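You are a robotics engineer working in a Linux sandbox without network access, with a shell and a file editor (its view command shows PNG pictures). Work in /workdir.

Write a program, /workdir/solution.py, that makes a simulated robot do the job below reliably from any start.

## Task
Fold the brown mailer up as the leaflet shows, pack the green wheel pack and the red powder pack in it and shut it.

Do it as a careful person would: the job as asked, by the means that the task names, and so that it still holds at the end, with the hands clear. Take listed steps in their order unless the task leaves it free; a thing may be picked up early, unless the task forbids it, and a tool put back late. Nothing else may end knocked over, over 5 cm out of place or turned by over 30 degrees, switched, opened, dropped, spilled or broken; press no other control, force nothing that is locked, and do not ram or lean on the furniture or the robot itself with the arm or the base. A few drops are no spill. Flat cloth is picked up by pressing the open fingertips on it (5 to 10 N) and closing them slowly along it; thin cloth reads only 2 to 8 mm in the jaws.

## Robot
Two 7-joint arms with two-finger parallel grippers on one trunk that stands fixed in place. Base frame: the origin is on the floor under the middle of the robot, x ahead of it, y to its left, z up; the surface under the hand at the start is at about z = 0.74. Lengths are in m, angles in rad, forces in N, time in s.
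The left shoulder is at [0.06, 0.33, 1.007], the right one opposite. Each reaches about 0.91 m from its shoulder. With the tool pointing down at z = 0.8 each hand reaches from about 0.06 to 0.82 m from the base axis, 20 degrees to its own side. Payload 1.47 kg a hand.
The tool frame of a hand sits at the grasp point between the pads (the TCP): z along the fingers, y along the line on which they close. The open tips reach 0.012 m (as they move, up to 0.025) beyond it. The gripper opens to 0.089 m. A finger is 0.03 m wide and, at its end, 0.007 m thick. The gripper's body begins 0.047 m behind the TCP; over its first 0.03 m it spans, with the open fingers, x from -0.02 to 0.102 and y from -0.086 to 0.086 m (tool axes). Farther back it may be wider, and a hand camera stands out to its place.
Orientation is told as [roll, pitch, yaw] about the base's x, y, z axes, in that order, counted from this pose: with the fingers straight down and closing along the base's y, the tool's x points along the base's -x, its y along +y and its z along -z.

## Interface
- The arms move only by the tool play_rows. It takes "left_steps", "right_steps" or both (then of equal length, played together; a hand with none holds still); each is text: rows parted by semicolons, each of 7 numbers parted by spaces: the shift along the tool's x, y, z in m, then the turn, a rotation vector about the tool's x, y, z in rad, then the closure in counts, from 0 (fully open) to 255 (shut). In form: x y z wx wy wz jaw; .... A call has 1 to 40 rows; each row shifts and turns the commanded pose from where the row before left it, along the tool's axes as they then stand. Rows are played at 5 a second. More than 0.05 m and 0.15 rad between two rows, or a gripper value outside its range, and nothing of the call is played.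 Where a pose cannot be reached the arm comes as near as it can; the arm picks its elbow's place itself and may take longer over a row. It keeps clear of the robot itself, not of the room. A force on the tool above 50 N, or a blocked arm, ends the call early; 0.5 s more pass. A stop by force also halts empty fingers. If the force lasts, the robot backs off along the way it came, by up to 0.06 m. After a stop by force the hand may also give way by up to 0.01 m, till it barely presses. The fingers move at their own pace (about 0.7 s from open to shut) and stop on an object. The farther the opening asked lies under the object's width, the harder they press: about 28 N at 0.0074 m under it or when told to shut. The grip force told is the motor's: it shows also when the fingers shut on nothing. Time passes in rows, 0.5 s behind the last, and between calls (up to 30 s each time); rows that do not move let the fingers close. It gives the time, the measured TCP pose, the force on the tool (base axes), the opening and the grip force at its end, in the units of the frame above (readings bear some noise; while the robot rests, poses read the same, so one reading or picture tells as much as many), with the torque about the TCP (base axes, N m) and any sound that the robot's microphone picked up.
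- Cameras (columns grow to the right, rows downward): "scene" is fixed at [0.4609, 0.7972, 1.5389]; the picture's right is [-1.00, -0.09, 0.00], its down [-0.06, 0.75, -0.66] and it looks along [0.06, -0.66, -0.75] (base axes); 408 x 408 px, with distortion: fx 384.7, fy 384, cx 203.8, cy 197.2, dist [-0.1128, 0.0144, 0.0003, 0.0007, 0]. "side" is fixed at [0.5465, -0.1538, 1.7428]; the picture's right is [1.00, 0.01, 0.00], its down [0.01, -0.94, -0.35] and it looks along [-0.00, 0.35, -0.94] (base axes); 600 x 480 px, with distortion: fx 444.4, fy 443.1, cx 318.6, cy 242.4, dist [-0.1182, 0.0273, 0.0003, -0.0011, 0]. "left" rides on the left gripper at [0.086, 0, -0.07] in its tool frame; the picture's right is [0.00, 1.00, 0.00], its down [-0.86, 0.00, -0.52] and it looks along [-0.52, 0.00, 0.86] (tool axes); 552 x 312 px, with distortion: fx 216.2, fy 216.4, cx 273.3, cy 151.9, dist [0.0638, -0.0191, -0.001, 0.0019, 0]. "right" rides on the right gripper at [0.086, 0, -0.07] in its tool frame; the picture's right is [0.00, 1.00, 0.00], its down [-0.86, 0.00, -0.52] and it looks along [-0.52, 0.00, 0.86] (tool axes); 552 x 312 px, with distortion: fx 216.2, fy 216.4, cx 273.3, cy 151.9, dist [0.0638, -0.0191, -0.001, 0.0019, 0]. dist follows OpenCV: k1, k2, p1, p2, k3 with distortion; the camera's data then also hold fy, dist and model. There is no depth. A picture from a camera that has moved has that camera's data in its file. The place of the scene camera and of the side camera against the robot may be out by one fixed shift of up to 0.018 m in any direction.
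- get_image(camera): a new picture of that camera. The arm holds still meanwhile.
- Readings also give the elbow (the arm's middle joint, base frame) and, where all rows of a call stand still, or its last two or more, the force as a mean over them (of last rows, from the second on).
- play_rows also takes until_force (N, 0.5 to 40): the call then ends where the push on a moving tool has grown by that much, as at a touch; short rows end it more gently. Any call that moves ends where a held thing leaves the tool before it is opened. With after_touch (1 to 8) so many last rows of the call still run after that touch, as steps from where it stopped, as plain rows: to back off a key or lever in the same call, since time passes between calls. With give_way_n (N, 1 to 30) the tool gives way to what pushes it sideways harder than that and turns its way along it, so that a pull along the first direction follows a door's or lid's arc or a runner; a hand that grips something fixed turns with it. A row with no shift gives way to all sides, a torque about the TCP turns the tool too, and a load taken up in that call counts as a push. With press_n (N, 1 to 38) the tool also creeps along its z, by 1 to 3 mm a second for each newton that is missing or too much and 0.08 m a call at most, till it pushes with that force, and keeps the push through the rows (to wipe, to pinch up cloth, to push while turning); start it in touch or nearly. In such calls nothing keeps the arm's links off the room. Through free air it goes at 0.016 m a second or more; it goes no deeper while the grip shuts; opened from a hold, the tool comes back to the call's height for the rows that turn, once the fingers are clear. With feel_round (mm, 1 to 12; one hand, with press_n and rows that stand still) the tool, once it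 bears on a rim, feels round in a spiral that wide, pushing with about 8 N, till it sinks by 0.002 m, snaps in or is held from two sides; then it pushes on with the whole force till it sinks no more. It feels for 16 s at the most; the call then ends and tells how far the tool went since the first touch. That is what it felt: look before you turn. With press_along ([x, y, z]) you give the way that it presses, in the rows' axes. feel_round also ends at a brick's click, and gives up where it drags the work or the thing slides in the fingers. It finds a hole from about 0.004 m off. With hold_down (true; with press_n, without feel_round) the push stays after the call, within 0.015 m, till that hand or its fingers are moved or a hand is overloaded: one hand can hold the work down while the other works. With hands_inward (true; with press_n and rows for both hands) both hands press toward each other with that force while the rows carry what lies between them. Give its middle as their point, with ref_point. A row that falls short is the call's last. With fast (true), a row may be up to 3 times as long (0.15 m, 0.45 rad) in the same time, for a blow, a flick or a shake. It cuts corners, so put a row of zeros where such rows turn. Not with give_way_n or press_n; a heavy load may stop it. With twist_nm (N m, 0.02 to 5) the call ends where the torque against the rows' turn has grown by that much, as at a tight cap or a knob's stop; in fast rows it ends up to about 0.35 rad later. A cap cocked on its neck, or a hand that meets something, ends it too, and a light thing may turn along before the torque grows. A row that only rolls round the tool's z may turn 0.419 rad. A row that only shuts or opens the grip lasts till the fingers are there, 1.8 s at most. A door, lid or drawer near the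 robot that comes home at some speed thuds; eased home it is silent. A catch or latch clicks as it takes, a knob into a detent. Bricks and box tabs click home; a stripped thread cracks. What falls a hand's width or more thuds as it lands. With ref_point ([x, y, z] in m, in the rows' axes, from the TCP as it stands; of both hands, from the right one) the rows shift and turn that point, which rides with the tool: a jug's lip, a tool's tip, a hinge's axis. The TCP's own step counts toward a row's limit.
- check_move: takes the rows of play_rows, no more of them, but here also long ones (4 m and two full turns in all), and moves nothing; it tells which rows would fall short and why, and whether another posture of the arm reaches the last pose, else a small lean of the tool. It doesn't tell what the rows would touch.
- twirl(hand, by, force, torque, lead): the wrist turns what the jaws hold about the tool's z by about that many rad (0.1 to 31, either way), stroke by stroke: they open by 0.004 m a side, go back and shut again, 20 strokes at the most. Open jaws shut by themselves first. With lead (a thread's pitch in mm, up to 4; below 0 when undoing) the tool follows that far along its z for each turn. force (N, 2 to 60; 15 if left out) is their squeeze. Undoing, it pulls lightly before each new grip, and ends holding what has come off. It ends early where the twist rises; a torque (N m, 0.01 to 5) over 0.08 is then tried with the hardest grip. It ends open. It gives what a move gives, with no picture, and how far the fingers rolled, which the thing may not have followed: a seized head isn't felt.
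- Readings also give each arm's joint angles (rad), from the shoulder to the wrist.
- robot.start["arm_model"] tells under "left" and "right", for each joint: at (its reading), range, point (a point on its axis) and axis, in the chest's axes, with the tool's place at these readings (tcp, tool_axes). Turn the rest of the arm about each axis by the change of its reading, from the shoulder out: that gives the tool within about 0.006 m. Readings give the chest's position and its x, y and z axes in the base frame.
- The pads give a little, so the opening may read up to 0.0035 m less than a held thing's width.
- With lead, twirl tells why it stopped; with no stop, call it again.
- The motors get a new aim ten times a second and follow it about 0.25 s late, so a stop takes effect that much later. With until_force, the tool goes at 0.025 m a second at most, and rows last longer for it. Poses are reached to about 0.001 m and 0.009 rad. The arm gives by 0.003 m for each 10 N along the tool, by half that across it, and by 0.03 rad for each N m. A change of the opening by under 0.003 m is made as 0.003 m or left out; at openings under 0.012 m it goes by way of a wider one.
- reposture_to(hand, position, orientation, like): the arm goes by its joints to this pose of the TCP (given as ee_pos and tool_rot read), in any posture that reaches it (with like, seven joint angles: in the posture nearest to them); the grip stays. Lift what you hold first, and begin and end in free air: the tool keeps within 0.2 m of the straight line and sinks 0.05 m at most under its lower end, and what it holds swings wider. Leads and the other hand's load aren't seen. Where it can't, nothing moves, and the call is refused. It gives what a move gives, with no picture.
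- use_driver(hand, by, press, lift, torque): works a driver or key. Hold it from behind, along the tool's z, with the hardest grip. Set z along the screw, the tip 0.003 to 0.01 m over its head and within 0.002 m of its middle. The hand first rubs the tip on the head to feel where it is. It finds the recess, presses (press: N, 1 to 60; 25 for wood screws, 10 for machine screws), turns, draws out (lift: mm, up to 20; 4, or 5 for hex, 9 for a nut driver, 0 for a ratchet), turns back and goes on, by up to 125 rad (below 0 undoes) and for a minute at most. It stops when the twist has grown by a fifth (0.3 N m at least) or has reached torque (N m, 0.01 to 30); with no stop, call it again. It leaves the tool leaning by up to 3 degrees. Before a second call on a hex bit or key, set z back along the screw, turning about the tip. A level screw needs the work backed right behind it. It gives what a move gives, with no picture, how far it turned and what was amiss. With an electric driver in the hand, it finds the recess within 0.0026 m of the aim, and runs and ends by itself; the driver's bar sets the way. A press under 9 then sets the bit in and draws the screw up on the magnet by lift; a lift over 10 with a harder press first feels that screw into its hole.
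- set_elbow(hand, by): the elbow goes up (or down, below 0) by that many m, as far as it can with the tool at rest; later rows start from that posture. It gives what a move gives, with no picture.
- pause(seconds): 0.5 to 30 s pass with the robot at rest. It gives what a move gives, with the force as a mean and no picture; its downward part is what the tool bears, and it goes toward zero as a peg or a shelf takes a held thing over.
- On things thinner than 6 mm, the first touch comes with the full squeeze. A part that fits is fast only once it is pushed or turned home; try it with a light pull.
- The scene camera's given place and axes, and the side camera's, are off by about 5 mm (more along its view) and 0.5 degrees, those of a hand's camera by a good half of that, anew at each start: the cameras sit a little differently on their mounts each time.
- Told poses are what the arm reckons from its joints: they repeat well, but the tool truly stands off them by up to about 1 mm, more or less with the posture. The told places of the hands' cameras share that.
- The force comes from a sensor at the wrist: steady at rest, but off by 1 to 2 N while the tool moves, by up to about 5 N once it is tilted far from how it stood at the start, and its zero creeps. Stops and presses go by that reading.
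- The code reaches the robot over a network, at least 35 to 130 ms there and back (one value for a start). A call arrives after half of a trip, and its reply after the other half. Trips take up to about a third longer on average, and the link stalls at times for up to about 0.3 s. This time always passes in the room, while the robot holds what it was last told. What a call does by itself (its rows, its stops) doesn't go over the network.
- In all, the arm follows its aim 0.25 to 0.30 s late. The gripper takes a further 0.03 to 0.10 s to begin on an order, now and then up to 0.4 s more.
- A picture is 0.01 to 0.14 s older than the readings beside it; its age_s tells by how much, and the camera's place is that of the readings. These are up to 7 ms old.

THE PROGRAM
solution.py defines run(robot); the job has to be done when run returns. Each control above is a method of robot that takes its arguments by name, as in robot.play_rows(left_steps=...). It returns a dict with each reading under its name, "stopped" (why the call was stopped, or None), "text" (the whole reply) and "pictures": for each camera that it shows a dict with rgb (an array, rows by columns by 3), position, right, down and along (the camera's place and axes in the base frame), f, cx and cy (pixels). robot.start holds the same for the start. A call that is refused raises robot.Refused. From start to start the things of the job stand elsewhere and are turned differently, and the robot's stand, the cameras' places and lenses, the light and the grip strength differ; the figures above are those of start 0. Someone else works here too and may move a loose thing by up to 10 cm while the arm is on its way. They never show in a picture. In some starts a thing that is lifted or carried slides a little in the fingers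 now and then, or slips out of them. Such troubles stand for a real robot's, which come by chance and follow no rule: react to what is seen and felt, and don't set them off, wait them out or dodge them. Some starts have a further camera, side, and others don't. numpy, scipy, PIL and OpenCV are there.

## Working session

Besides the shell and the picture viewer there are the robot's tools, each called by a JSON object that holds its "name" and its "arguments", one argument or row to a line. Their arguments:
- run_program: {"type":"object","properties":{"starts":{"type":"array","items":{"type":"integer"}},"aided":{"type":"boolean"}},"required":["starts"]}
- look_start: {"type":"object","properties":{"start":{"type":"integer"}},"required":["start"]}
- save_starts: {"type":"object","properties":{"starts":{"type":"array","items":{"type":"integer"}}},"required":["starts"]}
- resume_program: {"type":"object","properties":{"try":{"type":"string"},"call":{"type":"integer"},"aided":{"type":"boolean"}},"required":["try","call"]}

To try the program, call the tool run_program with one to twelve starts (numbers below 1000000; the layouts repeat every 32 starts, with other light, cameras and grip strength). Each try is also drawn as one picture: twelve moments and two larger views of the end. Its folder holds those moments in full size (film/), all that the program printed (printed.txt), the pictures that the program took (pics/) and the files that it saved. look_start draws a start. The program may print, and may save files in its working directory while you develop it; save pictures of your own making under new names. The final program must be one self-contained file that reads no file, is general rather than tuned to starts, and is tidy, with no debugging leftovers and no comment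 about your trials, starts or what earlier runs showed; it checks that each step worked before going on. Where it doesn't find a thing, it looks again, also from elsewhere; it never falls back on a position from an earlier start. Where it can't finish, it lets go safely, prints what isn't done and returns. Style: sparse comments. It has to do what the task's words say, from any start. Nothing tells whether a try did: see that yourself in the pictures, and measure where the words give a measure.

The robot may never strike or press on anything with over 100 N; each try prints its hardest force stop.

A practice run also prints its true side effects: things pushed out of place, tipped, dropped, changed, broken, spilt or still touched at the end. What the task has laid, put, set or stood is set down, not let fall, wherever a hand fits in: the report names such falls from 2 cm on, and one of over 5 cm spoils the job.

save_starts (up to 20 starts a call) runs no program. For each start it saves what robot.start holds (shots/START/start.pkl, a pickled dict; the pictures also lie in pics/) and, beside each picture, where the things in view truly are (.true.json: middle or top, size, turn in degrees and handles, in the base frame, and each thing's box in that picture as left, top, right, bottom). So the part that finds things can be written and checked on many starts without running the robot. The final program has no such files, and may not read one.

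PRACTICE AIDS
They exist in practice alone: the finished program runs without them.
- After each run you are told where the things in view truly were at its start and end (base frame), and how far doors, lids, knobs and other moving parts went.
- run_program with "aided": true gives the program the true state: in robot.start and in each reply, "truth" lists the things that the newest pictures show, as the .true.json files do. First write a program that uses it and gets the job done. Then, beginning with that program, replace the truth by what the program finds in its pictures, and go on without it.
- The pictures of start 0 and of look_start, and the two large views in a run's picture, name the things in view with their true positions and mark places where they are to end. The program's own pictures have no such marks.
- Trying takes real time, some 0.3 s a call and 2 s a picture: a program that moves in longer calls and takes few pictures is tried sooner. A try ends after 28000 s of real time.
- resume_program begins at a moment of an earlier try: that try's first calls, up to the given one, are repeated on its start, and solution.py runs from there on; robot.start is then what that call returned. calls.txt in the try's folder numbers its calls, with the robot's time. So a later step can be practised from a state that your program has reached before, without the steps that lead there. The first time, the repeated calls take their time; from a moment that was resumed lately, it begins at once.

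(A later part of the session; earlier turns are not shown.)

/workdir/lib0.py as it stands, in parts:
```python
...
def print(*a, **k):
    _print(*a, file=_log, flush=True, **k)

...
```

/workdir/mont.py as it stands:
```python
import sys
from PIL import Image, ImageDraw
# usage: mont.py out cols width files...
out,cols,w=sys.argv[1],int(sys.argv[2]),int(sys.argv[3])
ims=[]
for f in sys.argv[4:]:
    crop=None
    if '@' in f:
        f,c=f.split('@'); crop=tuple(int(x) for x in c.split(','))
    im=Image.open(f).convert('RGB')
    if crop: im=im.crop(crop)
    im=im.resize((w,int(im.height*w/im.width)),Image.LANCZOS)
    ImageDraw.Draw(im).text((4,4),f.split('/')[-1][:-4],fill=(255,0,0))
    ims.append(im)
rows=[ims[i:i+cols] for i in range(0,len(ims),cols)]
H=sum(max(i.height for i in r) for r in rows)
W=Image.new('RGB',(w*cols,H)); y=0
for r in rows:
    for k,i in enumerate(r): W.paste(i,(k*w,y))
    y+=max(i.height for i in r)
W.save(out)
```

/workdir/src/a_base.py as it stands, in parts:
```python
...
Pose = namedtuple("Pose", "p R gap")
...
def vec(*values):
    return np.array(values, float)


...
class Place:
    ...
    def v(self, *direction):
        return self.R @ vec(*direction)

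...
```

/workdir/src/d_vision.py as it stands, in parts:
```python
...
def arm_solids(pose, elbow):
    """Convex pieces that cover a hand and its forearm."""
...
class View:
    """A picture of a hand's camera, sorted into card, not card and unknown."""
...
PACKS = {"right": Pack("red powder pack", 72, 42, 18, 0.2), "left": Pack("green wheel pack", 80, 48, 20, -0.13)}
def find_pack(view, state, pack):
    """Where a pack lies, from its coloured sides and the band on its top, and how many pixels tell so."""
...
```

```bash
cd /workdir; sed -n 330,570p src/f_job.py
```

```text
            self.state[name] = 85
            self.look(changed={name: range(0, 101, 10)})
            self.check(name, 35)
            self.state[name] = 85

    def raise_flap(self, hand, hold):
        name = hand.name, "outer"
        hand.rest()
        self.other(hand).hold(hold)
        self.look()
        hand.swing(pad(X, (225, 0, 130), 6))
        self.pry(hand, X, vec(214.3, -14, 0), 125, 30, 4)
        hand.move(*map(flap_pose, steps(15, 2, 45, 3, 93)))
        hand.move(pad(X, (130, 0, 105), 30), pad(X, (200, 0, 110), 20), pad(X, (250, 0, 150), 10))
        hand.rest()
        self.state[name] = 50
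        self.look(changed={name: range(0, 91, 5)})
        self.check(name, 30)

    def hold_ears(self, hand):
        """Pinches the ends of both ears and pushes them down, which stands the long walls upright."""
        front, back = self.state["front"], self.state["back"]
        top, lean = 8 + (87 - (front + back) / 2) / 1.13, np.clip(9 + 3.5 * (front - back), 7, 21)
        hand.turn_to(shifted(ears_pose(150, lean, 0), 140 * X))
        hand.move(shifted(ears_pose(110, lean, 30), 70 * X), ears_pose(90, lean, 30), ears_pose(top, lean, 30))
        hand.move(*[ears_pose(top, lean, 0)] * 4)
        hand.holding = "ears"
        if not 1 < hand.opening() < 5:
            raise Trouble("the ears are not gripped")
        hand.move(*(ears_pose(top + share * (4 - top), lean + share * (9 - lean), 0) for share in steps(0.1, 0.1, 1)))
        for _ in range(3):
            high = tip_of(hand.pose())[2] - 8
            if high > 0.8:
                hand.shift(0, 0, -0.8 * high)
        self.state.update(front=87, back=87)

    def release_ears(self, hand):
        hand.move(*[ears_pose(9, 9, 24)] * 3, ears_pose(90, 9, 24))
        hand.rest()

    def roll_wall(self, hand):
        """Rolls the inner wall over the ears and presses its tabs into the floor's slots."""
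        hand.turn_to(lead(225, 150, 8, 66, -22))
        hand.move(lead(225, 56, 8, 66, -22), *map(upright_pose, steps(30, 4, 90)))
        hand.move(*map(roll_pose, steps(5, 5, 180)))
        hand.move(*[lead(78, 14, 3, 4)] * 3)
        hand.move(*[lead(78, 13, 0, 4)] * 3)
        thickness = hand.opening()
        hand.move(*[lead(62, 14, 0, 36)] * 3)
        hand.move(lead(62, 80, 0, 36), lead(80, 80, 0, 0), lead(80, 80, 0, 0), lead(80, 73, 0, 0))
        hand.touch(14, 18)
        hand.rest()
        self.state.update({(hand.name, "outer"): 90, (hand.name, "top"): 80, (hand.name, "inner"): 100, "front": 88, "back": 88})
        self.look(changed={(hand.name, "outer"): range(0, 91, 10)})
        if thickness > 14:
            raise Trouble(f"the {hand.name} inner wall is not home")
        self.check((hand.name, "outer"), 80)

    def roll_right_wall(self):
        for hand in self.hands:
            hand.rest()
        self.look()
        self.hold_ears(self.left)
        self.look()
        self.roll_wall(self.right)
        self.release_ears(self.left)
        self.look()

    def roll_left_wall(self):
        self.right.hold(HOLD_WALL)
        self.roll_wall(self.left)
        self.right.rest()

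    # Packing

    def grasp_pose(self, name, yaw, z, gap, place=None):
        toward = vec(cs(yaw), sn(yaw), 0)
        R = rot(np.cross(UP, toward), PACK_LEAN) @ facing(toward)
        return tip((place or self.packs[name]).o + z * UP, R, PACKS[name].width)._replace(gap=gap)

    def grasp_yaw(self, name):
        """Of the two ways to take a pack across, the one in reach that keeps the camera clear of mailer and wall."""
        def room(yaw):
            pose = self.grasp_pose(name, yaw, 7, 0)
            camera = pose.p + pose.R @ (104, 0, -60)
            return (min(120, np.linalg.norm(rim_points(self.state) - camera, axis=1).min(), camera[1] + 560)
                    - 20 * self.arms.chains[name].posture(shifted(pose, 110 * UP))[1] - 10 * cs(yaw))

        return max((self.packs[name].yaw + turn for turn in (0, 180)), key=room)

    def take_pack(self, name):
        pack = PACKS[name]
        self.locate_pack(name)
        for _ in range(4):
            expected, yaw = self.packs[name], self.grasp_yaw(name)
            self.arms.swing(name, self.grasp_pose(name, yaw, 130, 80))
            self.arms.move(name, self.grasp_pose(name, yaw, 55, 80))
            seen = self.packs[name] = find_pack(self.view(name), self.state, pack)[0]
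            if seen and norm(seen.o - expected.o) < 15 and abs(wrap(seen.yaw - expected.yaw)) < 15:
                yaw += wrap(seen.yaw - expected.yaw)
                self.arms.move(name, self.grasp_pose(name, yaw, 35, 80), self.grasp_pose(name, yaw, 7, 80))
                self.arms.grip(name, 0)
                if abs(self.arms.pose(name).gap - pack.width) < 4:
                    return
                self.arms.grip(name, 80)
            self.arms.shift(name, 100 * UP)
            self.locate_pack(name)
        raise Trouble(f"the {pack.name} cannot be gripped")

    def set_down(self, name):
        """Lowers the held pack the last way and lets go of it."""
        self.arms.touch(name, 14)
        held = abs(self.arms.pose(name).gap - PACKS[name].width) < 4
        self.arms.grip(name, PACKS[name].width + 10)
        return held

    def park_pack(self, name, spot):
        start = self.arms.aim[name]
        self.arms.move(name, shifted(start, 15 * UP), shifted(start, spot - self.packs[name].o + 15 * UP), step=20)
        self.arms.shift(name, -8 * UP)
        held = self.set_down(name)
        self.arms.shift(name, 130 * UP)
        self.packs[name] = Place(*spot[:2], self.packs[name].yaw)
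        if not held:
            raise Trouble(f"the {PACKS[name].name} slipped")

    def put_pack(self, hand):
        name, pack = hand.name, PACKS[hand.name]
        self.take_pack(name)
        self.arms.shift(name, 100 * UP)
        hand.swing(put_pose(pack, 110, 0, 260), wrists=(-2.5,))
        self.look(self.other(hand))
        hand.move(put_pose(pack, 105, 0))
        hand.move(put_pose(pack, 60, 0), put_pose(pack, 26, 0), step=15)
        held = self.set_down(name)
        hand.move(*(put_pose(pack, z, pack.width + 10) for z in (30, 60, 100)))
        hand.rest()
        if not held:
            raise Trouble(f"the {pack.name} slipped")

    # Closing

    def pinch(self, hand):
        """Holds the tray by its front wall."""
        above = pinch_pose(100, 24, -85)
        hand.move(shifted(above, (110, 0, 40)), above, pinch_pose(85, 24), pinch_pose(48, 24), *[pinch_pose(48, 0)] * 4)
        hand.holding = "front"
        if not 1 < hand.opening() < 6:
            raise Trouble("the front wall is not gripped")

    def unpinch(self, hand):
        above = pinch_pose(100, 20, -85)
        hand.move(*[pinch_pose(48, 20)] * 3, pinch_pose(85, 20), above, shifted(above, (130, 0, 20)))
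        hand.rest()

    def fold_wing(self, hand):
        holder, start, name = self.other(hand), wing_pose(0, 14), (hand.name, "wing")
        self.look()
        self.pinch(holder)
        self.look()
        hand.move(shifted(start, (90, -50, 50)), shifted(start, (60, 0, 30)), start, *map(wing_pose, steps(0, 6, 156)))
        self.arms.wait(10)
        hand.move(*map(wing_pose, steps(146, -12, 74)))
        hand.shift(60, 0, 10)
        hand.shift(10, -90, 10)
        hand.rest()
        self.state[name] = 92
        self.look(changed={name: range(0, 111, 10)})
        self.check(name, 60)
        self.unpinch(holder)

    def place_tray(self):
        hand = self.right
        self.look()
        self.pinch(hand)
        self.look()
        start, way = self.box, []
        for share in np.linspace(0, 1, 10):
            place = start.toward(CLOSING, share)
            self.state.update(x=place.o[0], y=place.o[1], yaw=place.yaw)
            way.append(hand.world(pinch_pose(48, 0)))
        self.arms.move(hand.name, *way)
        self.unpinch(hand)
        self.left.rest()

    def gently(self, hand, poses):
        if hand.move(*poses, until_force=12):
            raise Trouble("the lid met something")

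    def fold_tuck(self):
        """Lays the lid down, bends the tuck over the front wall and drives it on by its edge."""
        hand = self.left
        self.look()
        self.right.hold(HOLD_TRAY)
        self.look()
        lid = [heel(on_tuck(a, 3, ramp(a, [0, 40], [54, 40])) + (30, 0)) for a in steps(96, -4, 5)]
        hand.move(*(shifted(lid[0], by) for by in ((190, -120, 0), (150, 10, 10), (0, 10, 10))))
        self.gently(hand, lid)
        self.gently(hand, [heel((-91, 66)), heel((-93, 21))])
        self.gently(hand, map(tuck_edge_pose, steps(44, 4, 64, 2, 110, 4, 114, 3, 132)))
        self.arms.wait(8)
        self.gently(hand, [heel(point, 5) for point in ((-50, 78), (-75, 85), (-100, 95), (-105, 165))])
        hand.rest()
        self.state.update(lid=46, tuck=73)
        self.look(changed={"lid": range(0, 91, 5), "tuck": range(0, 111, 5)})
        self.check("tuck", 55)

    def shut_lid(self):
        """Squeezes the tuck toward the lid, lowers it behind the front wall and presses the lid home."""
        hand, start = self.left, squeeze_pose(38, 58)
        hand.move(shifted(start, 55 * UP))
        self.gently(hand, [start] + [squeeze_pose(38, fold) for fold in steps(62, 4, 122) for _ in range(2)])
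        self.gently(hand, [squeeze_pose(ajar, 122) for ajar in steps(36, -2, 24)])
        self.gently(hand, [squeeze_pose(24, fold) for fold in steps(112, -10, 82) for _ in range(2)])
        hand.move(*map(shut_pose, steps(24, -2, -2)), until_force=12)
        for hand in self.hands:
            hand.rest()
        self.state.update(lid=91, tuck=88)
        self.look(changed={"lid": range(0, 96, 5)})
        self.check("lid", 85)

    def plan(self):
        return [("find the blank", self.survey),
                ("clear the packs away", self.clear_table),
                ("place the blank", self.place_blank),
                ("raise the front wall", self.raise_front),
                ("raise the back wall", self.raise_back),
                ("fold the left ears", lambda: self.fold_ears(self.left)),
                ("fold the right ears", lambda: self.fold_ears(self.right)),
                ("raise the right side", lambda: self.raise_flap(self.right, HOLD_FLOOR)),
                ("roll the right side", self.roll_right_wall),
                ("raise the left side", lambda: self.raise_flap(self.left, HOLD_WALL)),
                ("roll the left side", self.roll_left_wall),
                ("pack the red powder pack", lambda: self.put_pack(self.right)),
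                ("pack the green wheel pack", lambda: self.put_pack(self.left)),
                ("fold the right wing", lambda: self.fold_wing(self.right)),
                ("fold the left wing", lambda: self.fold_wing(self.left)),
                ("place the tray", self.place_tray),
                ("fold the tuck", self.fold_tuck),
                ("shut the lid", self.shut_lid)]
```

```bash
cd /workdir; for s in 0 1; do echo "#### $s"; grep -v '^   \. ' runs/061_start$s/log.txt | cut -c1-220; done; ls runs/061_start0 runs/061_start0/pics
```

```text
#### 0
== 0 find the blank c0 t0 g[508. 493.  10.] y175 r[ 479. -151.    9.] y-91
== 1 clear the packs away c14 t19 g[-221.9  161.5   10. ] y-132 r[ 275.5 -248.6    9. ] y-38
  File "solution.py", line 940, in clear_table
    self.take_pack(name)
    ~~~~~~~~~~~~~~^^^^^^
  File "solution.py", line 1169, in take_pack
    self.locate_pack(name)
    ~~~~~~~~~~~~~~~~^^^^^^

== END c31 t62 FAIL 1 clear the packs away: the red powder pack is not seen | e(-0.2 -1.9 0.3)  g[-221.9  161.5   10. ] y-132 r[ 275.5 -248.6    9. ] y-38
#### 1
== 0 find the blank c0 t0 g[588. 316.  10.] y48 r[ 618. -249.    9.] y-30
== 1 clear the packs away c14 t22 g[158.  252.3  10. ] y8 r[-185.8 -197.1    9. ] y-70
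== 2 place the blank c42 t67 g[202.5 299.8  10. ] y8 r[-192.9 -259.4    9. ] y-70
 L0 c46 t72 lr ag0.98/499 at(631 21 40) e(1.1 0.4 0.3) | 
 L1 c50 t78 lr ag0.82/213 at(632 22 41) e(1.5 0.3 0.5) | 
 L2 c59 t95 lr ag0.90/364 at(580 -20 -1) e(0.5 1.4 0.1) | 
 L3 c63 t100 lr ag0.73/202 at(580 -20 -1) e(0.9 0.7 0.2) | 
 L4 c72 t118 lr ag0.87/394 at(555 -20 -17) e(0.3 0.9 0.4) | 
 L5 c76 t124 lr ag0.66/139 at(554 -23 -17) e(0.3 -1.6 0.2) | 
 L6 c85 t142 lr ag0.83/418 at(528 -32 -54) e(-0.7 1.0 0.2) | 
 L7 c89 t148 lr ag0.66/138 at(528 -33 -54) e(-0.0 0.7 0.5) | 
 L8 c98 t167 lr ag0.81/372 at(489 -8 -84) e(-0.7 0.5 0.2) | 
 L9 c102 t172 lr ag0.59/125 at(489 -8 -84) e(-0.4 0.4 0.4) | 

== END c108 t186 FAIL 2 place the blank: the blank does not come to its place | e(-0.0 -0.0 0.0)  g[-381.  111.   10.] y138 r[301. 173.   9.] y60
runs/061_start0:
calls.txt
film
film.png
job0.pkl
job1.pkl
log.txt
looks.pkl
pics
printed.txt
solution.py

runs/061_start0/pics:
000_left.json
000_left.png
000_right.json
000_right.png
000_scene.json
000_scene.png
000_side.json
000_side.png
005_left.json
005_left.png
006_right.json
006_right.png
008_left.json
008_left.png
009_right.json
009_right.png
012_left.json
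012_left.png
013_right.json
013_right.png
015_left.json
015_left.png
016_right.json
016_right.png
019_left.json
019_left.png
021_right.json
021_right.png
025_right.json
025_right.png
029_right.json
029_right.png
032_right.json
032_right.png
035_right.json
035_right.png
038_right.json
038_right.png
039_scene.json
039_scene.png
```

```bash
cd /workdir; grep -n '' runs/061_start2/log.txt | sed -n '/== 8 /,$p' | cut -c1-250
```

```text
135:== 8 roll the right side c180 t416 g[-393.7  131.    10. ] y-51 r[305.6  81.3   9. ] y30
136:   . c181 t418 n2 l[133.  -23.  177.1] F[ 0.1  0.4 -0.4] r[130.3 -19.5 190.7] F[ 0.2 -0.2  0.1] | e(-1.9 0.5 -0.1) B70 lfe84 lbe82 rfe86 rbe85 ro40
137: L23 c183 t418 lr ag0.91/293 at(488 -3 -86) e(-1.8 -0.8 0.2) | F79 B70/70
138:   . c184 t420 n1 l[271.6 -21.  162.3] F[-0.2  0.4 -0.9] r[130.3 -18.8 190.7] F[ 0.1  0.1 -0.3] | e(-1.8 -0.8 0.2) F78 B70 rfe86 rbe85 ro40
139:   . c186 t428 n3 l[81.5  2.  19. ] F[-0.1  0.5 -0.7] w29.9 r[130.2 -18.8 190.7] F[ 0.2 -0.   0.1] | e(-1.8 -0.9 0.2) F78 B70 lfe84 lbe82 rfe86
140:   . c187 t430 n4 l[80.7  1.7 20.8] F[-0.8  0.1  1.7] w3.3 r[130.2 -18.9 190.7] F[ 0.2 -0.1  0.1] | e(-1.3 0.1 1.0) F78 B70 lfe88 lbe87 rfe85
141:   . c188 t432 n10 l[79.   2.6 11.1] F[-0.1 -2.3 10.3] w3.3 r[130.2 -19.  190.8] F[ 0.1 -0.  -0.1] | e(-1.6 -1.9 0.5) F86 B83 lfe90 lbe90
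142:   . c189 t433 n1 l[79.   2.4  7.7] F[-0.9 -2.6  9.8] w3.3 r[130.3 -19.1 190.8] F[ 0.3 -0.2  0. ] | e(-1.6 -1.9 0.5) F90 B87 lfe89 lbe89
143: L24 c190 t433 r ag0.94/114 at(490 -3 -86) e(-1.7 0.4 -0.3) | F90/90 B86/87 lfe85/89 lbe85/89
144:   . c191 t435 n1 l[78.8 -1.   7.4] F[-0.5 -2.5  9.9] w3.3 r[270.6 -20.7 169.8] F[ 0.2 -0.1 -0.1] | e(-1.7 0.4 -0.3) F91 B87 lfe90 lbe89 rfe86 rbe84
145:   . c193 t445 n17 l[79.3 -0.7  6.3] F[-0.6 -0.6  6.9] w3.3 r[124.1 -10.4 107.5] F[0.7 0.2 0. ] w66.0 | e(-1.1 1.2 0.4) F92 B89 lfe90 lbe89 rfe90 ro89 rt5 ri4
146:   . c194 t453 n36 l[80.  -0.5  6.4] F[-0.3 -0.3  8.2] w3.3 r[ 80.1 -12.1  12.3] F[-2.1  0.3  0. ] w10.8 | e(-0.3 0.0 -0.2) F91 B88 lfe90 lbe90 rfe90 rbe90 ro90 rt66 ri113
147:   . c195 t454 n3 l[79.7 -0.5  6.4] F[-0.9 -0.7  7.6] w3.3 r[ 80.9 -12.1  12.5] F[-2.2  0.7  0.1] w9.9 | e(-1.0 0.1 -0.2) F91 B88 lfe90 lbe89 rfe90 rbe90 ro90 rt66 ri114
148:   . c196 t456 n3 l[79.8 -0.4  6.4] F[-0.4 -0.1  7.6] w3.3 r[ 81.1 -11.7  12.7] F[ 2.5 -1.4  0.3] w9.7 | e(-0.8 -0.3 -0.3) F91 B88 lfe90 lbe89 rfe90 rbe90 ro90 rt67 ri113
149:   . c197 t457 n3 l[79.8 -0.4  6.4] F[-0.6 -0.4  7.6] w3.3 r[ 80.4 -11.4  14.1] F[-0.4  0.  -0.1] w35.6 | e(-0.8 -0.5 -0.3) F91 B88 lfe90 lbe90 rfe89 rbe89 ro89 rt60 ri105
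150:   . c198 t460 n4 l[79.6 -0.4  6.1] F[-0.9 -0.4  6.8] w3.3 r[ 80.  -12.3  73.1] F[ 0.5 -0.3  0.1] | e(-1.2 -0.7 -0.5) F92 B89 lfe89 lbe89 rfe88 rbe85 ro50 rt41 ri74
151:   . c199 t462 n1 STOP l[79.9 -0.9  6. ] F[ 0.2 -0.9  1.3] w3.3 r[ 79.3 -12.   68.5] F[ 0.9 -1.   2.4] | e(-0.5 -0.7 -0.7) F92 B89 lfe90 lbe90 rfe88 rbe86 ro49 rt43 ri78
152:   . c200 t464 n2 l[79.7 -0.5  6. ] F[ 0.5  0.4 -0.7] w3.3 r[270.5 -20.6 168.9] F[ 0.4 -0.2  0.1] | e(-0.5 -0.7 -0.7) F92 B89 lfe90 lbe90 rfe88 rbe85 ri63
153:   . c202 t471 n1 l[79.6 -0.5  6. ] F[-0.   0.6 -1. ] w2.9 r[129.6 -19.5 190. ] F[-0.  -0.2  0. ] | e(-0.3 -0.7 -0.7) F92 B89 lfe90 lbe90 ri63
154: L25 c203 t471 r ag0.61/62 at(494 -0 -87) e(-2.6 2.9 -0.9) | F91/92 B89/89 lfe85/90 lbe85/90 ro49 ri100/63
155:  File "solution.py", line 1127, in roll_right_wall
156:    self.roll_wall(self.right)
157:    ~~~~~~~~~~~~~~^^^^^^^^^^^^
158:  File "solution.py", line 1119, in roll_wall
159:    self.check((hand.name, "outer"), 80)
160:    ~~~~~~~~~~^^^^^^^^^^^^^^^^^^^^^^^^^^
161:
162:== END c204 t471 FAIL 8 roll the right side: the right outer stands at 49 degrees | e(-2.6 2.6 -1.0) F92 B89 lfe90 lbe90 ri63 g[-393.   121.3   10. ] y-50 r[306.8  80.7   9. ] y31
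```

```bash
cd /workdir; for s in 3 5 6; do echo "### $s"; sed -n '/== 8 /,/== 9 /p' runs/061_start$s/log.txt | cut -c1-220 | head -19; done
```

```text
### 3
== 8 roll the right side c180 t423 g[-436.9   84.9   10. ] y-25 r[264.3 123.    9. ] y53
   . c181 t426 n2 l[132.3 -22.  178.3] F[ 0.1 -0.4  0.3] r[130.9 -20.1 189.5] F[ 0.1 -0.   0. ] | e(-1.3 -0.1 -0.5) B72 lfe85 lbe83 rfe86 rbe84 ro39
 L21 c183 t426 lr ag0.91/269 at(487 0 -90) e(0.2 -0.8 -0.4) | F79 B71/72
   . c184 t428 n1 l[270.7 -20.5 162.6] F[ 0.1 -0.2  0. ] r[129.3 -19.7 189.5] F[0.1 0.2 0.3] | e(0.1 -0.7 -0.3) F78 B72 rfe86 rbe84 ro39
   . c186 t437 n3 l[82.   2.2 18.1] F[-0.3 -0.6  0. ] w30.0 r[129.3 -19.7 189.5] F[0.1 0.3 0.1] | e(0.2 -0.2 -0.1) F78 B72 lfe85 lbe83 rfe86
   . c187 t438 n4 l[82.   2.  18.6] F[-0.5 -0.8  0. ] w3.3 r[129.3 -19.7 189.5] F[0.2 0.3 0.1] | e(0.6 -0.1 0.0) F78 B72 lfe88 lbe88 rfe86
   . c188 t441 n10 l[79.2  2.1 10.1] F[ 1.1 -3.  10.2] w3.3 r[129.3 -19.9 189.6] F[0.3 0.4 0.3] | e(-0.5 -1.2 -0.1) F85 B83 lfe91 lbe91 rfe85
   . c189 t441 n1 l[79.4  2.2  8.2] F[ 0.2 -3.   8.6] w3.3 r[129.3 -19.9 189.6] F[0.2 0.5 0.1] | e(-0.5 -1.2 -0.1) F87 B86 lfe90 lbe90
 L22 c190 t441 r ag0.95/120 at(488 -0 -90) e(-0.1 -0.1 -0.5) | F88/87 B85/86 lfe85/90 lbe85/90
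   . c191 t443 n1 l[79.6  0.5  7.7] F[ 1.1 -2.4  7.9] w3.3 r[269.7 -20.4 169.7] F[0.5 0.3 0.1] | e(-0.1 -0.1 -0.5) F88 B87 lfe90 lbe90 rfe85 rbe84
   . c193 t454 n17 l[79.5  0.6  6.1] F[ 0.2 -0.7  5.6] w3.3 r[124.5 -10.6 108.1] F[ 0.7  0.7 -0.1] w65.9 | e(-0.2 1.2 0.5) F90 B88 lfe90 lbe90 ro88 rt5 ri4
   . c194 t461 n36 l[79.6  0.7  5.8] F[-0.2 -0.5  5.1] w3.3 r[ 79.  -11.5  15.7] F[-2.  -0.1  5.9] w12.6 | e(-0.4 0.7 -0.2) F90 B88 lfe90 lbe90 rfe90 rbe90 ro90 rt70 ri107
   . c195 t463 n3 l[79.5  0.7  5.8] F[-0.3 -0.5  5.7] w3.3 r[ 79.7 -11.5  15.7] F[-1.6  0.8  3.3] w10.7 | e(-0.6 0.8 -0.1) F90 B88 lfe90 lbe90 rfe90 rbe90 ro90 rt69 ri109
   . c196 t464 n3 l[79.6  0.5  5.8] F[-0.2 -0.6  5.8] w3.0 r[ 80.6 -11.5  15.4] F[ 1.3 -0.7  6.5] w9.2 | e(-0.6 0.8 -0.1) F90 B88 lfe90 lbe90 rfe90 rbe90 ro90 rt72 ri108
   . c197 t466 n3 l[79.6  0.6  5.8] F[-0.4 -0.4  5.1] w3.0 r[ 80.3 -12.5  14.1] F[0.3 0.4 0.1] w35.5 | e(-0.6 0.8 -0.1) F90 B89 lfe90 lbe90 rfe90 rbe90 ro90 rt75 ri104
   . c198 t469 n4 l[79.6  0.5  5.8] F[-0.5 -0.7  5. ] w3.0 r[ 79.8 -11.8  72.5] F[0.3 0.6 0.4] | e(-0.6 0.8 -0.1) F90 B89 lfe90 lbe90 rfe90 rbe90 ro90 rt76 ri103
  >> c199 ['heard: click, click']
   . c199 t471 n1 l[79.6  0.5  5.8] F[-0.6  0.1  4.2] w3.0 r[ 78.7 -11.3  67.7] F[ 2.6 -5.5 16.9] | e(-0.6 0.8 -0.1) F90 B89 lfe90 lbe90 rfe90 rbe90 ro90 rt85 ri95
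   . c200 t474 n2 l[79.7  0.5  5.8] F[-0.2 -0.8  5.7] w3.0 r[269.9 -19.8 169.4] F[0.1 0.2 0.1] | e(-0.4 0.2 -0.3) F90 B89 lfe90 lbe90 rfe90 ro90 ri94
### 5
== 8 roll the right side c192 t448 g[-308.7  153.6   10. ] y-114 r[345.  133.5   9. ] y-18
   . c193 t451 n2 l[131.7 -22.5 177.4] F[-0.8  0.5 -0.2] r[130.3 -19.4 190.1] F[ 0.8 -0.   0.2] | e(-0.7 0.1 0.1) B73 lfe86 lbe83 rfe85 rbe85 ro40
 L25 c195 t451 lr ag0.88/267 at(485 -1 -88) e(-0.1 -1.1 0.4) | F78 B71/73 L4/0
   . c196 t453 n1 l[271.7 -21.8 164.3] F[-0.4  0.1 -0.8] r[129.3 -18.9 190.1] F[0.7 0.1 0.3] | e(-0.1 -1.1 0.5) F77 B73 rfe85 rbe85 ro40
   . c198 t461 n3 l[81.1  2.4 19.4] F[-1.   0.5 -0.5] w30.0 r[129.5 -19.  190. ] F[0.6 0.2 0.7] | e(0.0 -0.6 0.6) F77 B73 lfe86 lbe83 rfe85
   . c199 t462 n4 l[81.3  2.4 20.1] F[-0.6  0.5 -0.2] w3.1 r[129.5 -19.2 190. ] F[ 0.5 -0.   0.7] | e(-0.8 -0.5 0.7) F77 B73 lfe88 lbe88 rfe84
   . c200 t465 n10 l[79.6  2.1  8.7] F[-0.4 -2.2  8.3] w3.1 r[129.5 -19.4 190.1] F[ 0.6 -0.2  0.6] | e(-0.8 -1.5 0.4) F87 B87 lfe90 lbe90
 L26 c201 t465 r ag0.83/100 at(486 -1 -88) e(-0.9 -0.4 0.2) | F88/87 B85/87 L4/0 lfe85/90 lbe85/90
   . c202 t466 n1 l[79.5  0.8  8.3] F[-0.1 -1.8  7.5] w3.1 r[269.8 -20.4 170.2] F[1.1 0.1 0.5] | e(-0.9 -0.4 0.2) F88 B87 lfe90 lbe90 rfe84 rbe85
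   . c204 t478 n17 l[79.5  1.2  7.3] F[-0.6 -0.6  6. ] w3.1 r[124.7 -10.7 108.4] F[1.1 0.5 0.6] w66.0 | e(-0.8 0.5 0.7) F88 B88 lfe90 lbe90 rfe89 ro88 rt5 ri4
   . c205 t486 n36 l[80.2  1.5  7.3] F[-0.7  0.5  5.1] w3.1 r[ 78.3 -11.1  16.7] F[-1.7 -0.9  7.6] w12.7 | e(-0.2 -1.4 -0.1) F89 B89 lfe90 lbe90 rfe90 rbe90 ro90 rt70 ri107
   . c206 t487 n3 l[80.3  1.5  7.2] F[-0.8  0.6  4.6] w3.1 r[ 79.1 -11.1  16.6] F[-0.5 -0.4  8.7] w10.8 | e(-0.0 -1.4 -0.1) F89 B89 lfe90 lbe90 rfe90 rbe90 ro90 rt69 ri110
   . c207 t488 n3 l[80.2  1.5  7.1] F[-0.7  0.8  4.8] w3.1 r[ 79.8 -11.   16.4] F[ 0.3 -1.5  8.1] w9.1 | e(-0.2 -1.4 -0.1) F89 B89 lfe90 lbe90 rfe90 rbe90 ro90 rt72 ri108
   . c208 t490 n3 l[80.2  1.5  7.1] F[-0.5  0.1  5.6] w3.1 r[ 80.7 -12.   13.9] F[0.6 0.1 0.9] w35.5 | e(-0.2 -1.4 -0.1) F89 B89 lfe90 lbe90 rfe90 rbe90 ro90 rt75 ri104
   . c209 t493 n4 l[80.2  1.5  7. ] F[-0.8  0.6  4.7] w3.1 r[ 80.  -12.1  72.7] F[0.6 0.3 0.4] | e(-0.0 -1.3 -0.3) F89 B89 lfe90 lbe90 rfe90 rbe90 ro90 rt76 ri103
  >> c210 ['heard: click, click']
   . c210 t495 n1 STOP l[80.4  1.2  7. ] F[-0.9  0.2 -0.3] w2.9 r[ 79.5 -11.6  68.6] F[ 0.1 -0.4  2.7] | e(0.1 -1.3 -0.3) F89 B89 lfe90 lbe90 rfe90 rbe90 ro90 rt84 ri95
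   . c211 t498 n2 l[80.3  1.5  7. ] F[-0.8  0.5 -0.5] w2.9 r[270.7 -21.5 170.4] F[ 0.6 -0.1  0.4] | e(0.1 -1.6 -0.4) F89 B89 lfe90 lbe90 rfe90 ro90 ri95
   . c213 t505 n1 l[80.4  1.5  7. ] F[-0.9  0.5 -0.7] w3.1 r[129.4 -19.9 189.8] F[0.6 0.4 0.7] | e(0.1 -1.5 -0.4) F89 B89 lfe90 lbe90 ri95
### 6
== 8 roll the right side c152 t367 g[-303.3   69.8   10. ] y118 r[363.2  -3.3   9. ] y-56
   . c153 t370 n2 l[133.2 -22.4 176.6] F[-0.2  0.5  0.3] r[129.9 -20.1 189.6] F[-0.2  0.2  0.1] | e(0.1 1.5 -0.3) B71 lfe86 lbe85 rfe85 rbe83 ro39
 L21 c155 t370 lr ag0.89/283 at(486 -2 -87) e(1.0 -0.2 -0.0) | F80 B69/71
   . c156 t371 n1 l[272.  -21.4 162.8] F[-0.1  0.6  0.1] r[128.9 -19.1 189.6] F[ 0.2  0.2 -0.3] | e(0.9 -0.3 0.0) F79 B71 rfe85 rbe83 ro39
   . c158 t379 n3 l[80.7  1.8 18.6] F[-0.3  0.3  0.2] w30.0 r[129.  -19.1 189.5] F[0.  0.1 0.1] | e(0.8 -0.2 0.1) F79 B70 lfe86 lbe85 rfe85
   . c159 t381 n4 l[81.1  2.1 19.1] F[-0.2  0.6  0. ] w3.2 r[128.9 -19.1 189.7] F[0.  0.1 0.1] | e(-0.2 -0.2 0.1) F79 B70 lfe88 lbe88 rfe85
   . c160 t383 n10 l[79.2  3.  10.1] F[-0.  -3.2 10.1] w3.2 r[129.  -19.3 189.8] F[ 0.1  0.1 -0.2] | e(-0.6 -2.1 0.1) F86 B82 lfe90 lbe90 rfe85
   . c161 t384 n1 l[79.3  3.   7.4] F[ 0.  -2.5  9.1] w3.2 r[129.  -19.3 189.8] F[-0.1  0.   0.2] | e(-0.6 -2.1 0.1) F90 B85 lfe90 lbe90
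 L22 c162 t384 r ag0.87/112 at(489 -3 -88) e(0.1 1.0 -0.4) | F90/90 B84/85 lfe85/90 lbe85/90
   . c163 t386 n1 l[80.1 -0.7  7.3] F[ 0.4 -2.5  9.3] w3.2 r[270.5 -19.6 170.2] F[ 0.1 -0.1  0. ] | e(0.1 1.0 -0.4) F90 B86 lfe90 lbe90 rfe85 rbe83
   . c165 t397 n17 l[80.2 -0.3  6.1] F[-0.5 -0.9  7.1] w3.2 r[125.  -10.8 108.5] F[0.7 0.5 0.3] w66.0 | e(-0.2 1.8 0.6) F91 B86 lfe90 lbe90 ro88 rt5 ri4
   . c166 t406 n36 l[80.4 -0.3  5.6] F[-0.9  0.4  5.2] w3.2 r[ 78.5 -11.1  16.3] F[-0.9 -0.9  7. ] w12.8 | e(0.1 0.7 -0.2) F91 B87 lfe90 lbe90 rfe90 rbe90 ro90 rt70 ri106
   . c167 t407 n3 l[80.4 -0.4  5.6] F[-1.   1.1  4.1] w3.2 r[ 79.7 -11.1  16.6] F[-0.2  0.   7.5] w10.8 | e(0.1 0.7 -0.2) F91 B87 lfe90 lbe90 rfe90 rbe90 ro90 rt69 ri110
   . c168 t408 n3 l[80.4 -0.4  5.6] F[-0.9  1.1  4.5] w3.2 r[ 80.3 -11.1  16.3] F[ 0.3 -0.7  8.4] w9.6 | e(0.1 0.7 -0.2) F91 B87 lfe90 lbe90 rfe90 rbe90 ro90 rt70 ri110
   . c169 t410 n3 l[80.4 -0.4  5.6] F[-0.7  0.6  5.3] w3.2 r[ 80.2 -11.4  13.5] F[ 0.   0.1 -0.1] w35.6 | e(0.1 0.8 -0.2) F91 B87 lfe90 lbe90 rfe90 rbe90 ro90 rt70 ri109
   . c170 t412 n4 l[80.1 -0.6  5.8] F[-0.5  0.2  5.4] w3.2 r[ 79.8 -11.9  72.7] F[ 0.   0.2 -0.3] | e(0.1 0.9 -0.2) F91 B87 lfe90 lbe90 rfe90 rbe90 ro90 rt70 ri109
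   . c171 t414 n1 STOP l[80.4 -0.8  5.9] F[0.3 0.3 0.2] w3.2 r[ 79.7 -12.1  69.5] F[ 0.4 -0.6  2. ] | e(0.5 1.0 -0.4) F91 B87 lfe90 lbe90 rfe90 rbe90 ro90 rt70 ri109
   . c172 t417 n2 l[80.3 -0.6  5.9] F[0.2 0.5 0.6] w2.8 r[270.  -22.1 169.3] F[0.  0.4 0.1] | e(0.5 0.9 -0.4) F91 B87 lfe90 lbe90 rfe90 ro90 ri109
   . c174 t424 n1 l[80.3 -0.6  5.9] F[-0.3  0.6 -0.1] w2.8 r[129.6 -20.  189.6] F[-0.3  0.2  0.2] | e(0.6 0.8 -0.5) F91 B87 lfe90 lbe90 ri109
```

```bash
cd /workdir; python3 mont.py v/m.png 3 552 runs/061_start0/pics/0{21,25,29,32,35,38}_right.png; cat runs/061_start0/calls.txt | sed -n 14,40p | cut -c1-170
```

```text
14 19.0 s get_image
15 23.5 s reposture_to
16 23.6 s get_image
17 28.0 s reposture_to
18 28.1 s get_image
19 34.1 s reposture_to
20 35.2 s play_rows
21 35.2 s get_image
22 36.9 s play_rows
23 39.4 s reposture_to
24 39.5 s get_image
25 47.2 s reposture_to
26 47.2 s get_image
27 54.8 s reposture_to
28 54.9 s get_image
29 62.2 s reposture_to
30 62.3 s get_image
31 62.5 s get_image
```

View /workdir/v/m.png

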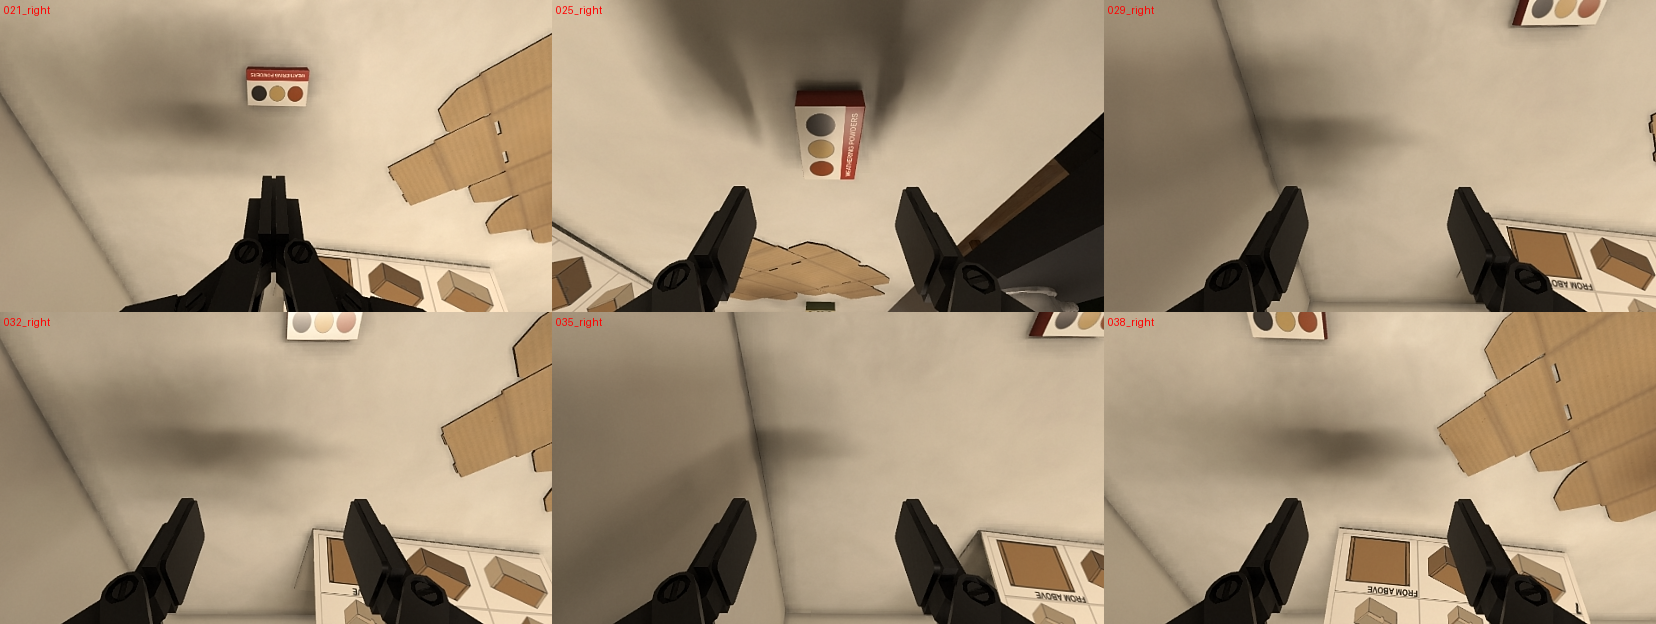

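```bash
cd /workdir; cat vt.py | head -60; cat runs/061_start0/pics/025_right.json; cat t8.py | head -40
```

```text
import pickle, json, sys, time
for f in ('a_base','c_model','d_vision'): exec(open(f'/workdir/src/{f}.py').read())
np.set_printoptions(precision=2,suppress=True,linewidth=200)
R0=np.diag([-1.,1,-1])
def hidden(r):
    out=[]
    for h in HANDS:
        out+=arm_solids(Pose(np.array(r[h+'_ee_pos'])*1000,Rotation.from_euler('xyz',r[h+'_tool_rot']).as_matrix()@R0,r[h+'_grip_width']*1000),np.array(r[h+'_elbow'])*1000)
    return out
def hid_pic(p):
    Rc=np.column_stack([p[a] for a in ('right','down','along')]); M=np.array([[0,1,0],[-.857,0,-.515],[-.515,0,.857]]).T
    R=Rc@M.T; t=np.array(p['position'])*1000-R@vec(86,0,-70)
    return arm_solids(Pose(t,R,0),t+vec(-200,0,400))
def overlay(v,st,pic,S=2):
    K=np.array([[v.f[0],0,v.c[0]],[0,v.f[1],v.c[1]],[0,0,1]])
    im=cv2.undistort(pic['rgb'],K,np.array(pic['dist'])).copy()
    im[~v.known]=im[~v.known]//2+np.uint8([0,0,90])
    im=cv2.resize(im,None,fx=S,fy=S,interpolation=cv2.INTER_CUBIC)
    ch,n,off=v.edges(st,3); px=v.project(rim_points(st),st)[ch]
    for p,o in zip(px,off):
        cv2.circle(im,tuple(np.int32((p+.5)*S*8-4)),10,(0,255,0) if abs(o)<1 else (255,255,0) if abs(o)<4 else (255,0,0),-1,cv2.LINE_AA,3)
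    return im[...,::-1]
if __name__=='__main__':
  for n in map(int,sys.argv[1:]):
    s=pickle.load(open(f'shots/{n}/start.pkl','rb'))
    m={t['name']:t for t in json.load(open(f'shots/{n}/pics/000_scene.true.json'))['things']}['brown mailer']
    t0=time.time()
    V=[View(s['pictures'][h],h,hidden(s)) for h in HANDS]; t1=time.time()
    C=search(V,defaultdict(float),vec(550,50,0),250,180); t2=time.time()
    F=[fit(V,c,dict(x=30,y=30,yaw=15)) for c in C]; t3=time.time()
    st=max(F,key=lambda f:coverage(V,f))
    print(n,'err',vec(st['x']-m['centre'][0]*1000,st['y']-m['centre'][1]*1000,wrap(st['yaw']-m['yaw'])),[np.round(agreement([v],st),2) for v in V],'t %.1f %.1f %.1f'%(t1-t0,t2-t1,t3-t2))
    cv2.imwrite(f'v/o{n}.png',np.hstack([overlay(v,st,s['pictures'][v.hand]) for v in V]))
{"position": [0.4803, -0.2577, 0.8642], "right": [-0.9999, 0.0163, 0.0001], "down": [0.0114, 0.695, 0.7189], "along": [0.0116, 0.7188, -0.6951], "f": 216.2, "cx": 273.3, "cy": 151.9, "fy": 216.4, "dist": [0.0638, -0.0191, -0.001, 0.0019, 0], "model": "radial", "age_s": 0.036}import json,pickle
from solution import *
class J(Job):
    def __init__(s): pass
j=J()
for n in range(32):
    T={t['name']:t for t in json.load(open(f'shots/{n}/pics/000_scene.true.json'))['things']}
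    m=T['brown mailer']; B=Place(m['centre'][0]*1000,m['centre'][1]*1000,m['yaw']); way=[B.toward(WORK,s) for s in np.linspace(0,1,16)]
    out='%d '%n; b=B
    for k in range(4):
        nk,sh=plan_stroke(b,WORK); out+='%.1f%s '%(sh,np.abs(list(nk.values()))[:,1].astype(int)); b=b.toward(WORK,sh)
        if sh==1: break
    rim=rim_points(defaultdict(float)); xs=[(rim@p.R.T+p.o)[:,0] for p in way]; out+='x%d>%d..%d>%d '%(xs[0].min(),np.min(xs),xs[0].max(),np.max(xs))
    for name in HANDS:
        spot=np.array([*np.array(T[PACKS[name].name]['centre'][:2])*1000,TABLE]); r=(j.room(spot,way[1:]),j.room(spot,[WORK]))
        out+='| %d %d '%r
        if r[0]<62 or r[1]<85:
            spots = [vec(x, -SIDE[name] * y, TABLE) for x in range(470, 700, 20) for y in range(240, 460, 20)]
            p=min(spots, key=lambda p: norm(p - spot) + 20 * max(0, 95 - j.room(p, way))); out+='PARK%s->%s'%(spot[:2],p[:2])
    print(out)
```

```bash
cd /workdir; cat > t11.py <<'EOF'
import sys
from vt import *
def load(f):
    p=json.load(open(f[:-4]+'.json')); p['rgb']=cv2.imread(f)[...,::-1].copy(); return p
def hid(p,gap):
    Rc=np.column_stack([p[a] for a in ('right','down','along')]); M=np.array([[0,1,0],[-.857,0,-.515],[-.515,0,.857]]).T
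    R=Rc@M.T; t=np.array(p['position'])*1000-R@vec(86,0,-70)
    return arm_solids(Pose(t,R,gap),t+vec(-200,0,400))
if __name__=='__main__':
    J=pickle.load(open('runs/061_start0/job1.pkl','rb')); st=defaultdict(float,J['state'])
    ims=[]
    for n,g in (('021',0),('025',80)):
        p=load(f'runs/061_start0/pics/{n}_right.png'); v=View(p,'right',hid(p,g),J['colours']['right'])
        pl,sc=find_pack(v,st,PACKS['right']); print(n,pl and (pl.o,pl.yaw),sc)
        col=v.free&(v.hue/0.2>1)&(v.card>.3)
        im=p['rgb'].copy(); im[col]=(0,255,0); im[~v.free]//=2; ims.append(im[...,::-1])
    cv2.imwrite('v/m.png',np.hstack(ims)); print(J['packs'])
EOF
python3 t11.py
```

```text
021 (array([ 482.23, -150.23,  740.  ]), np.float64(269.0)) 722.0
025 None 0
{'right': (np.float64(478.374556717206), np.float64(-154.24502018296306), np.float64(269.0)), 'left': None}
```

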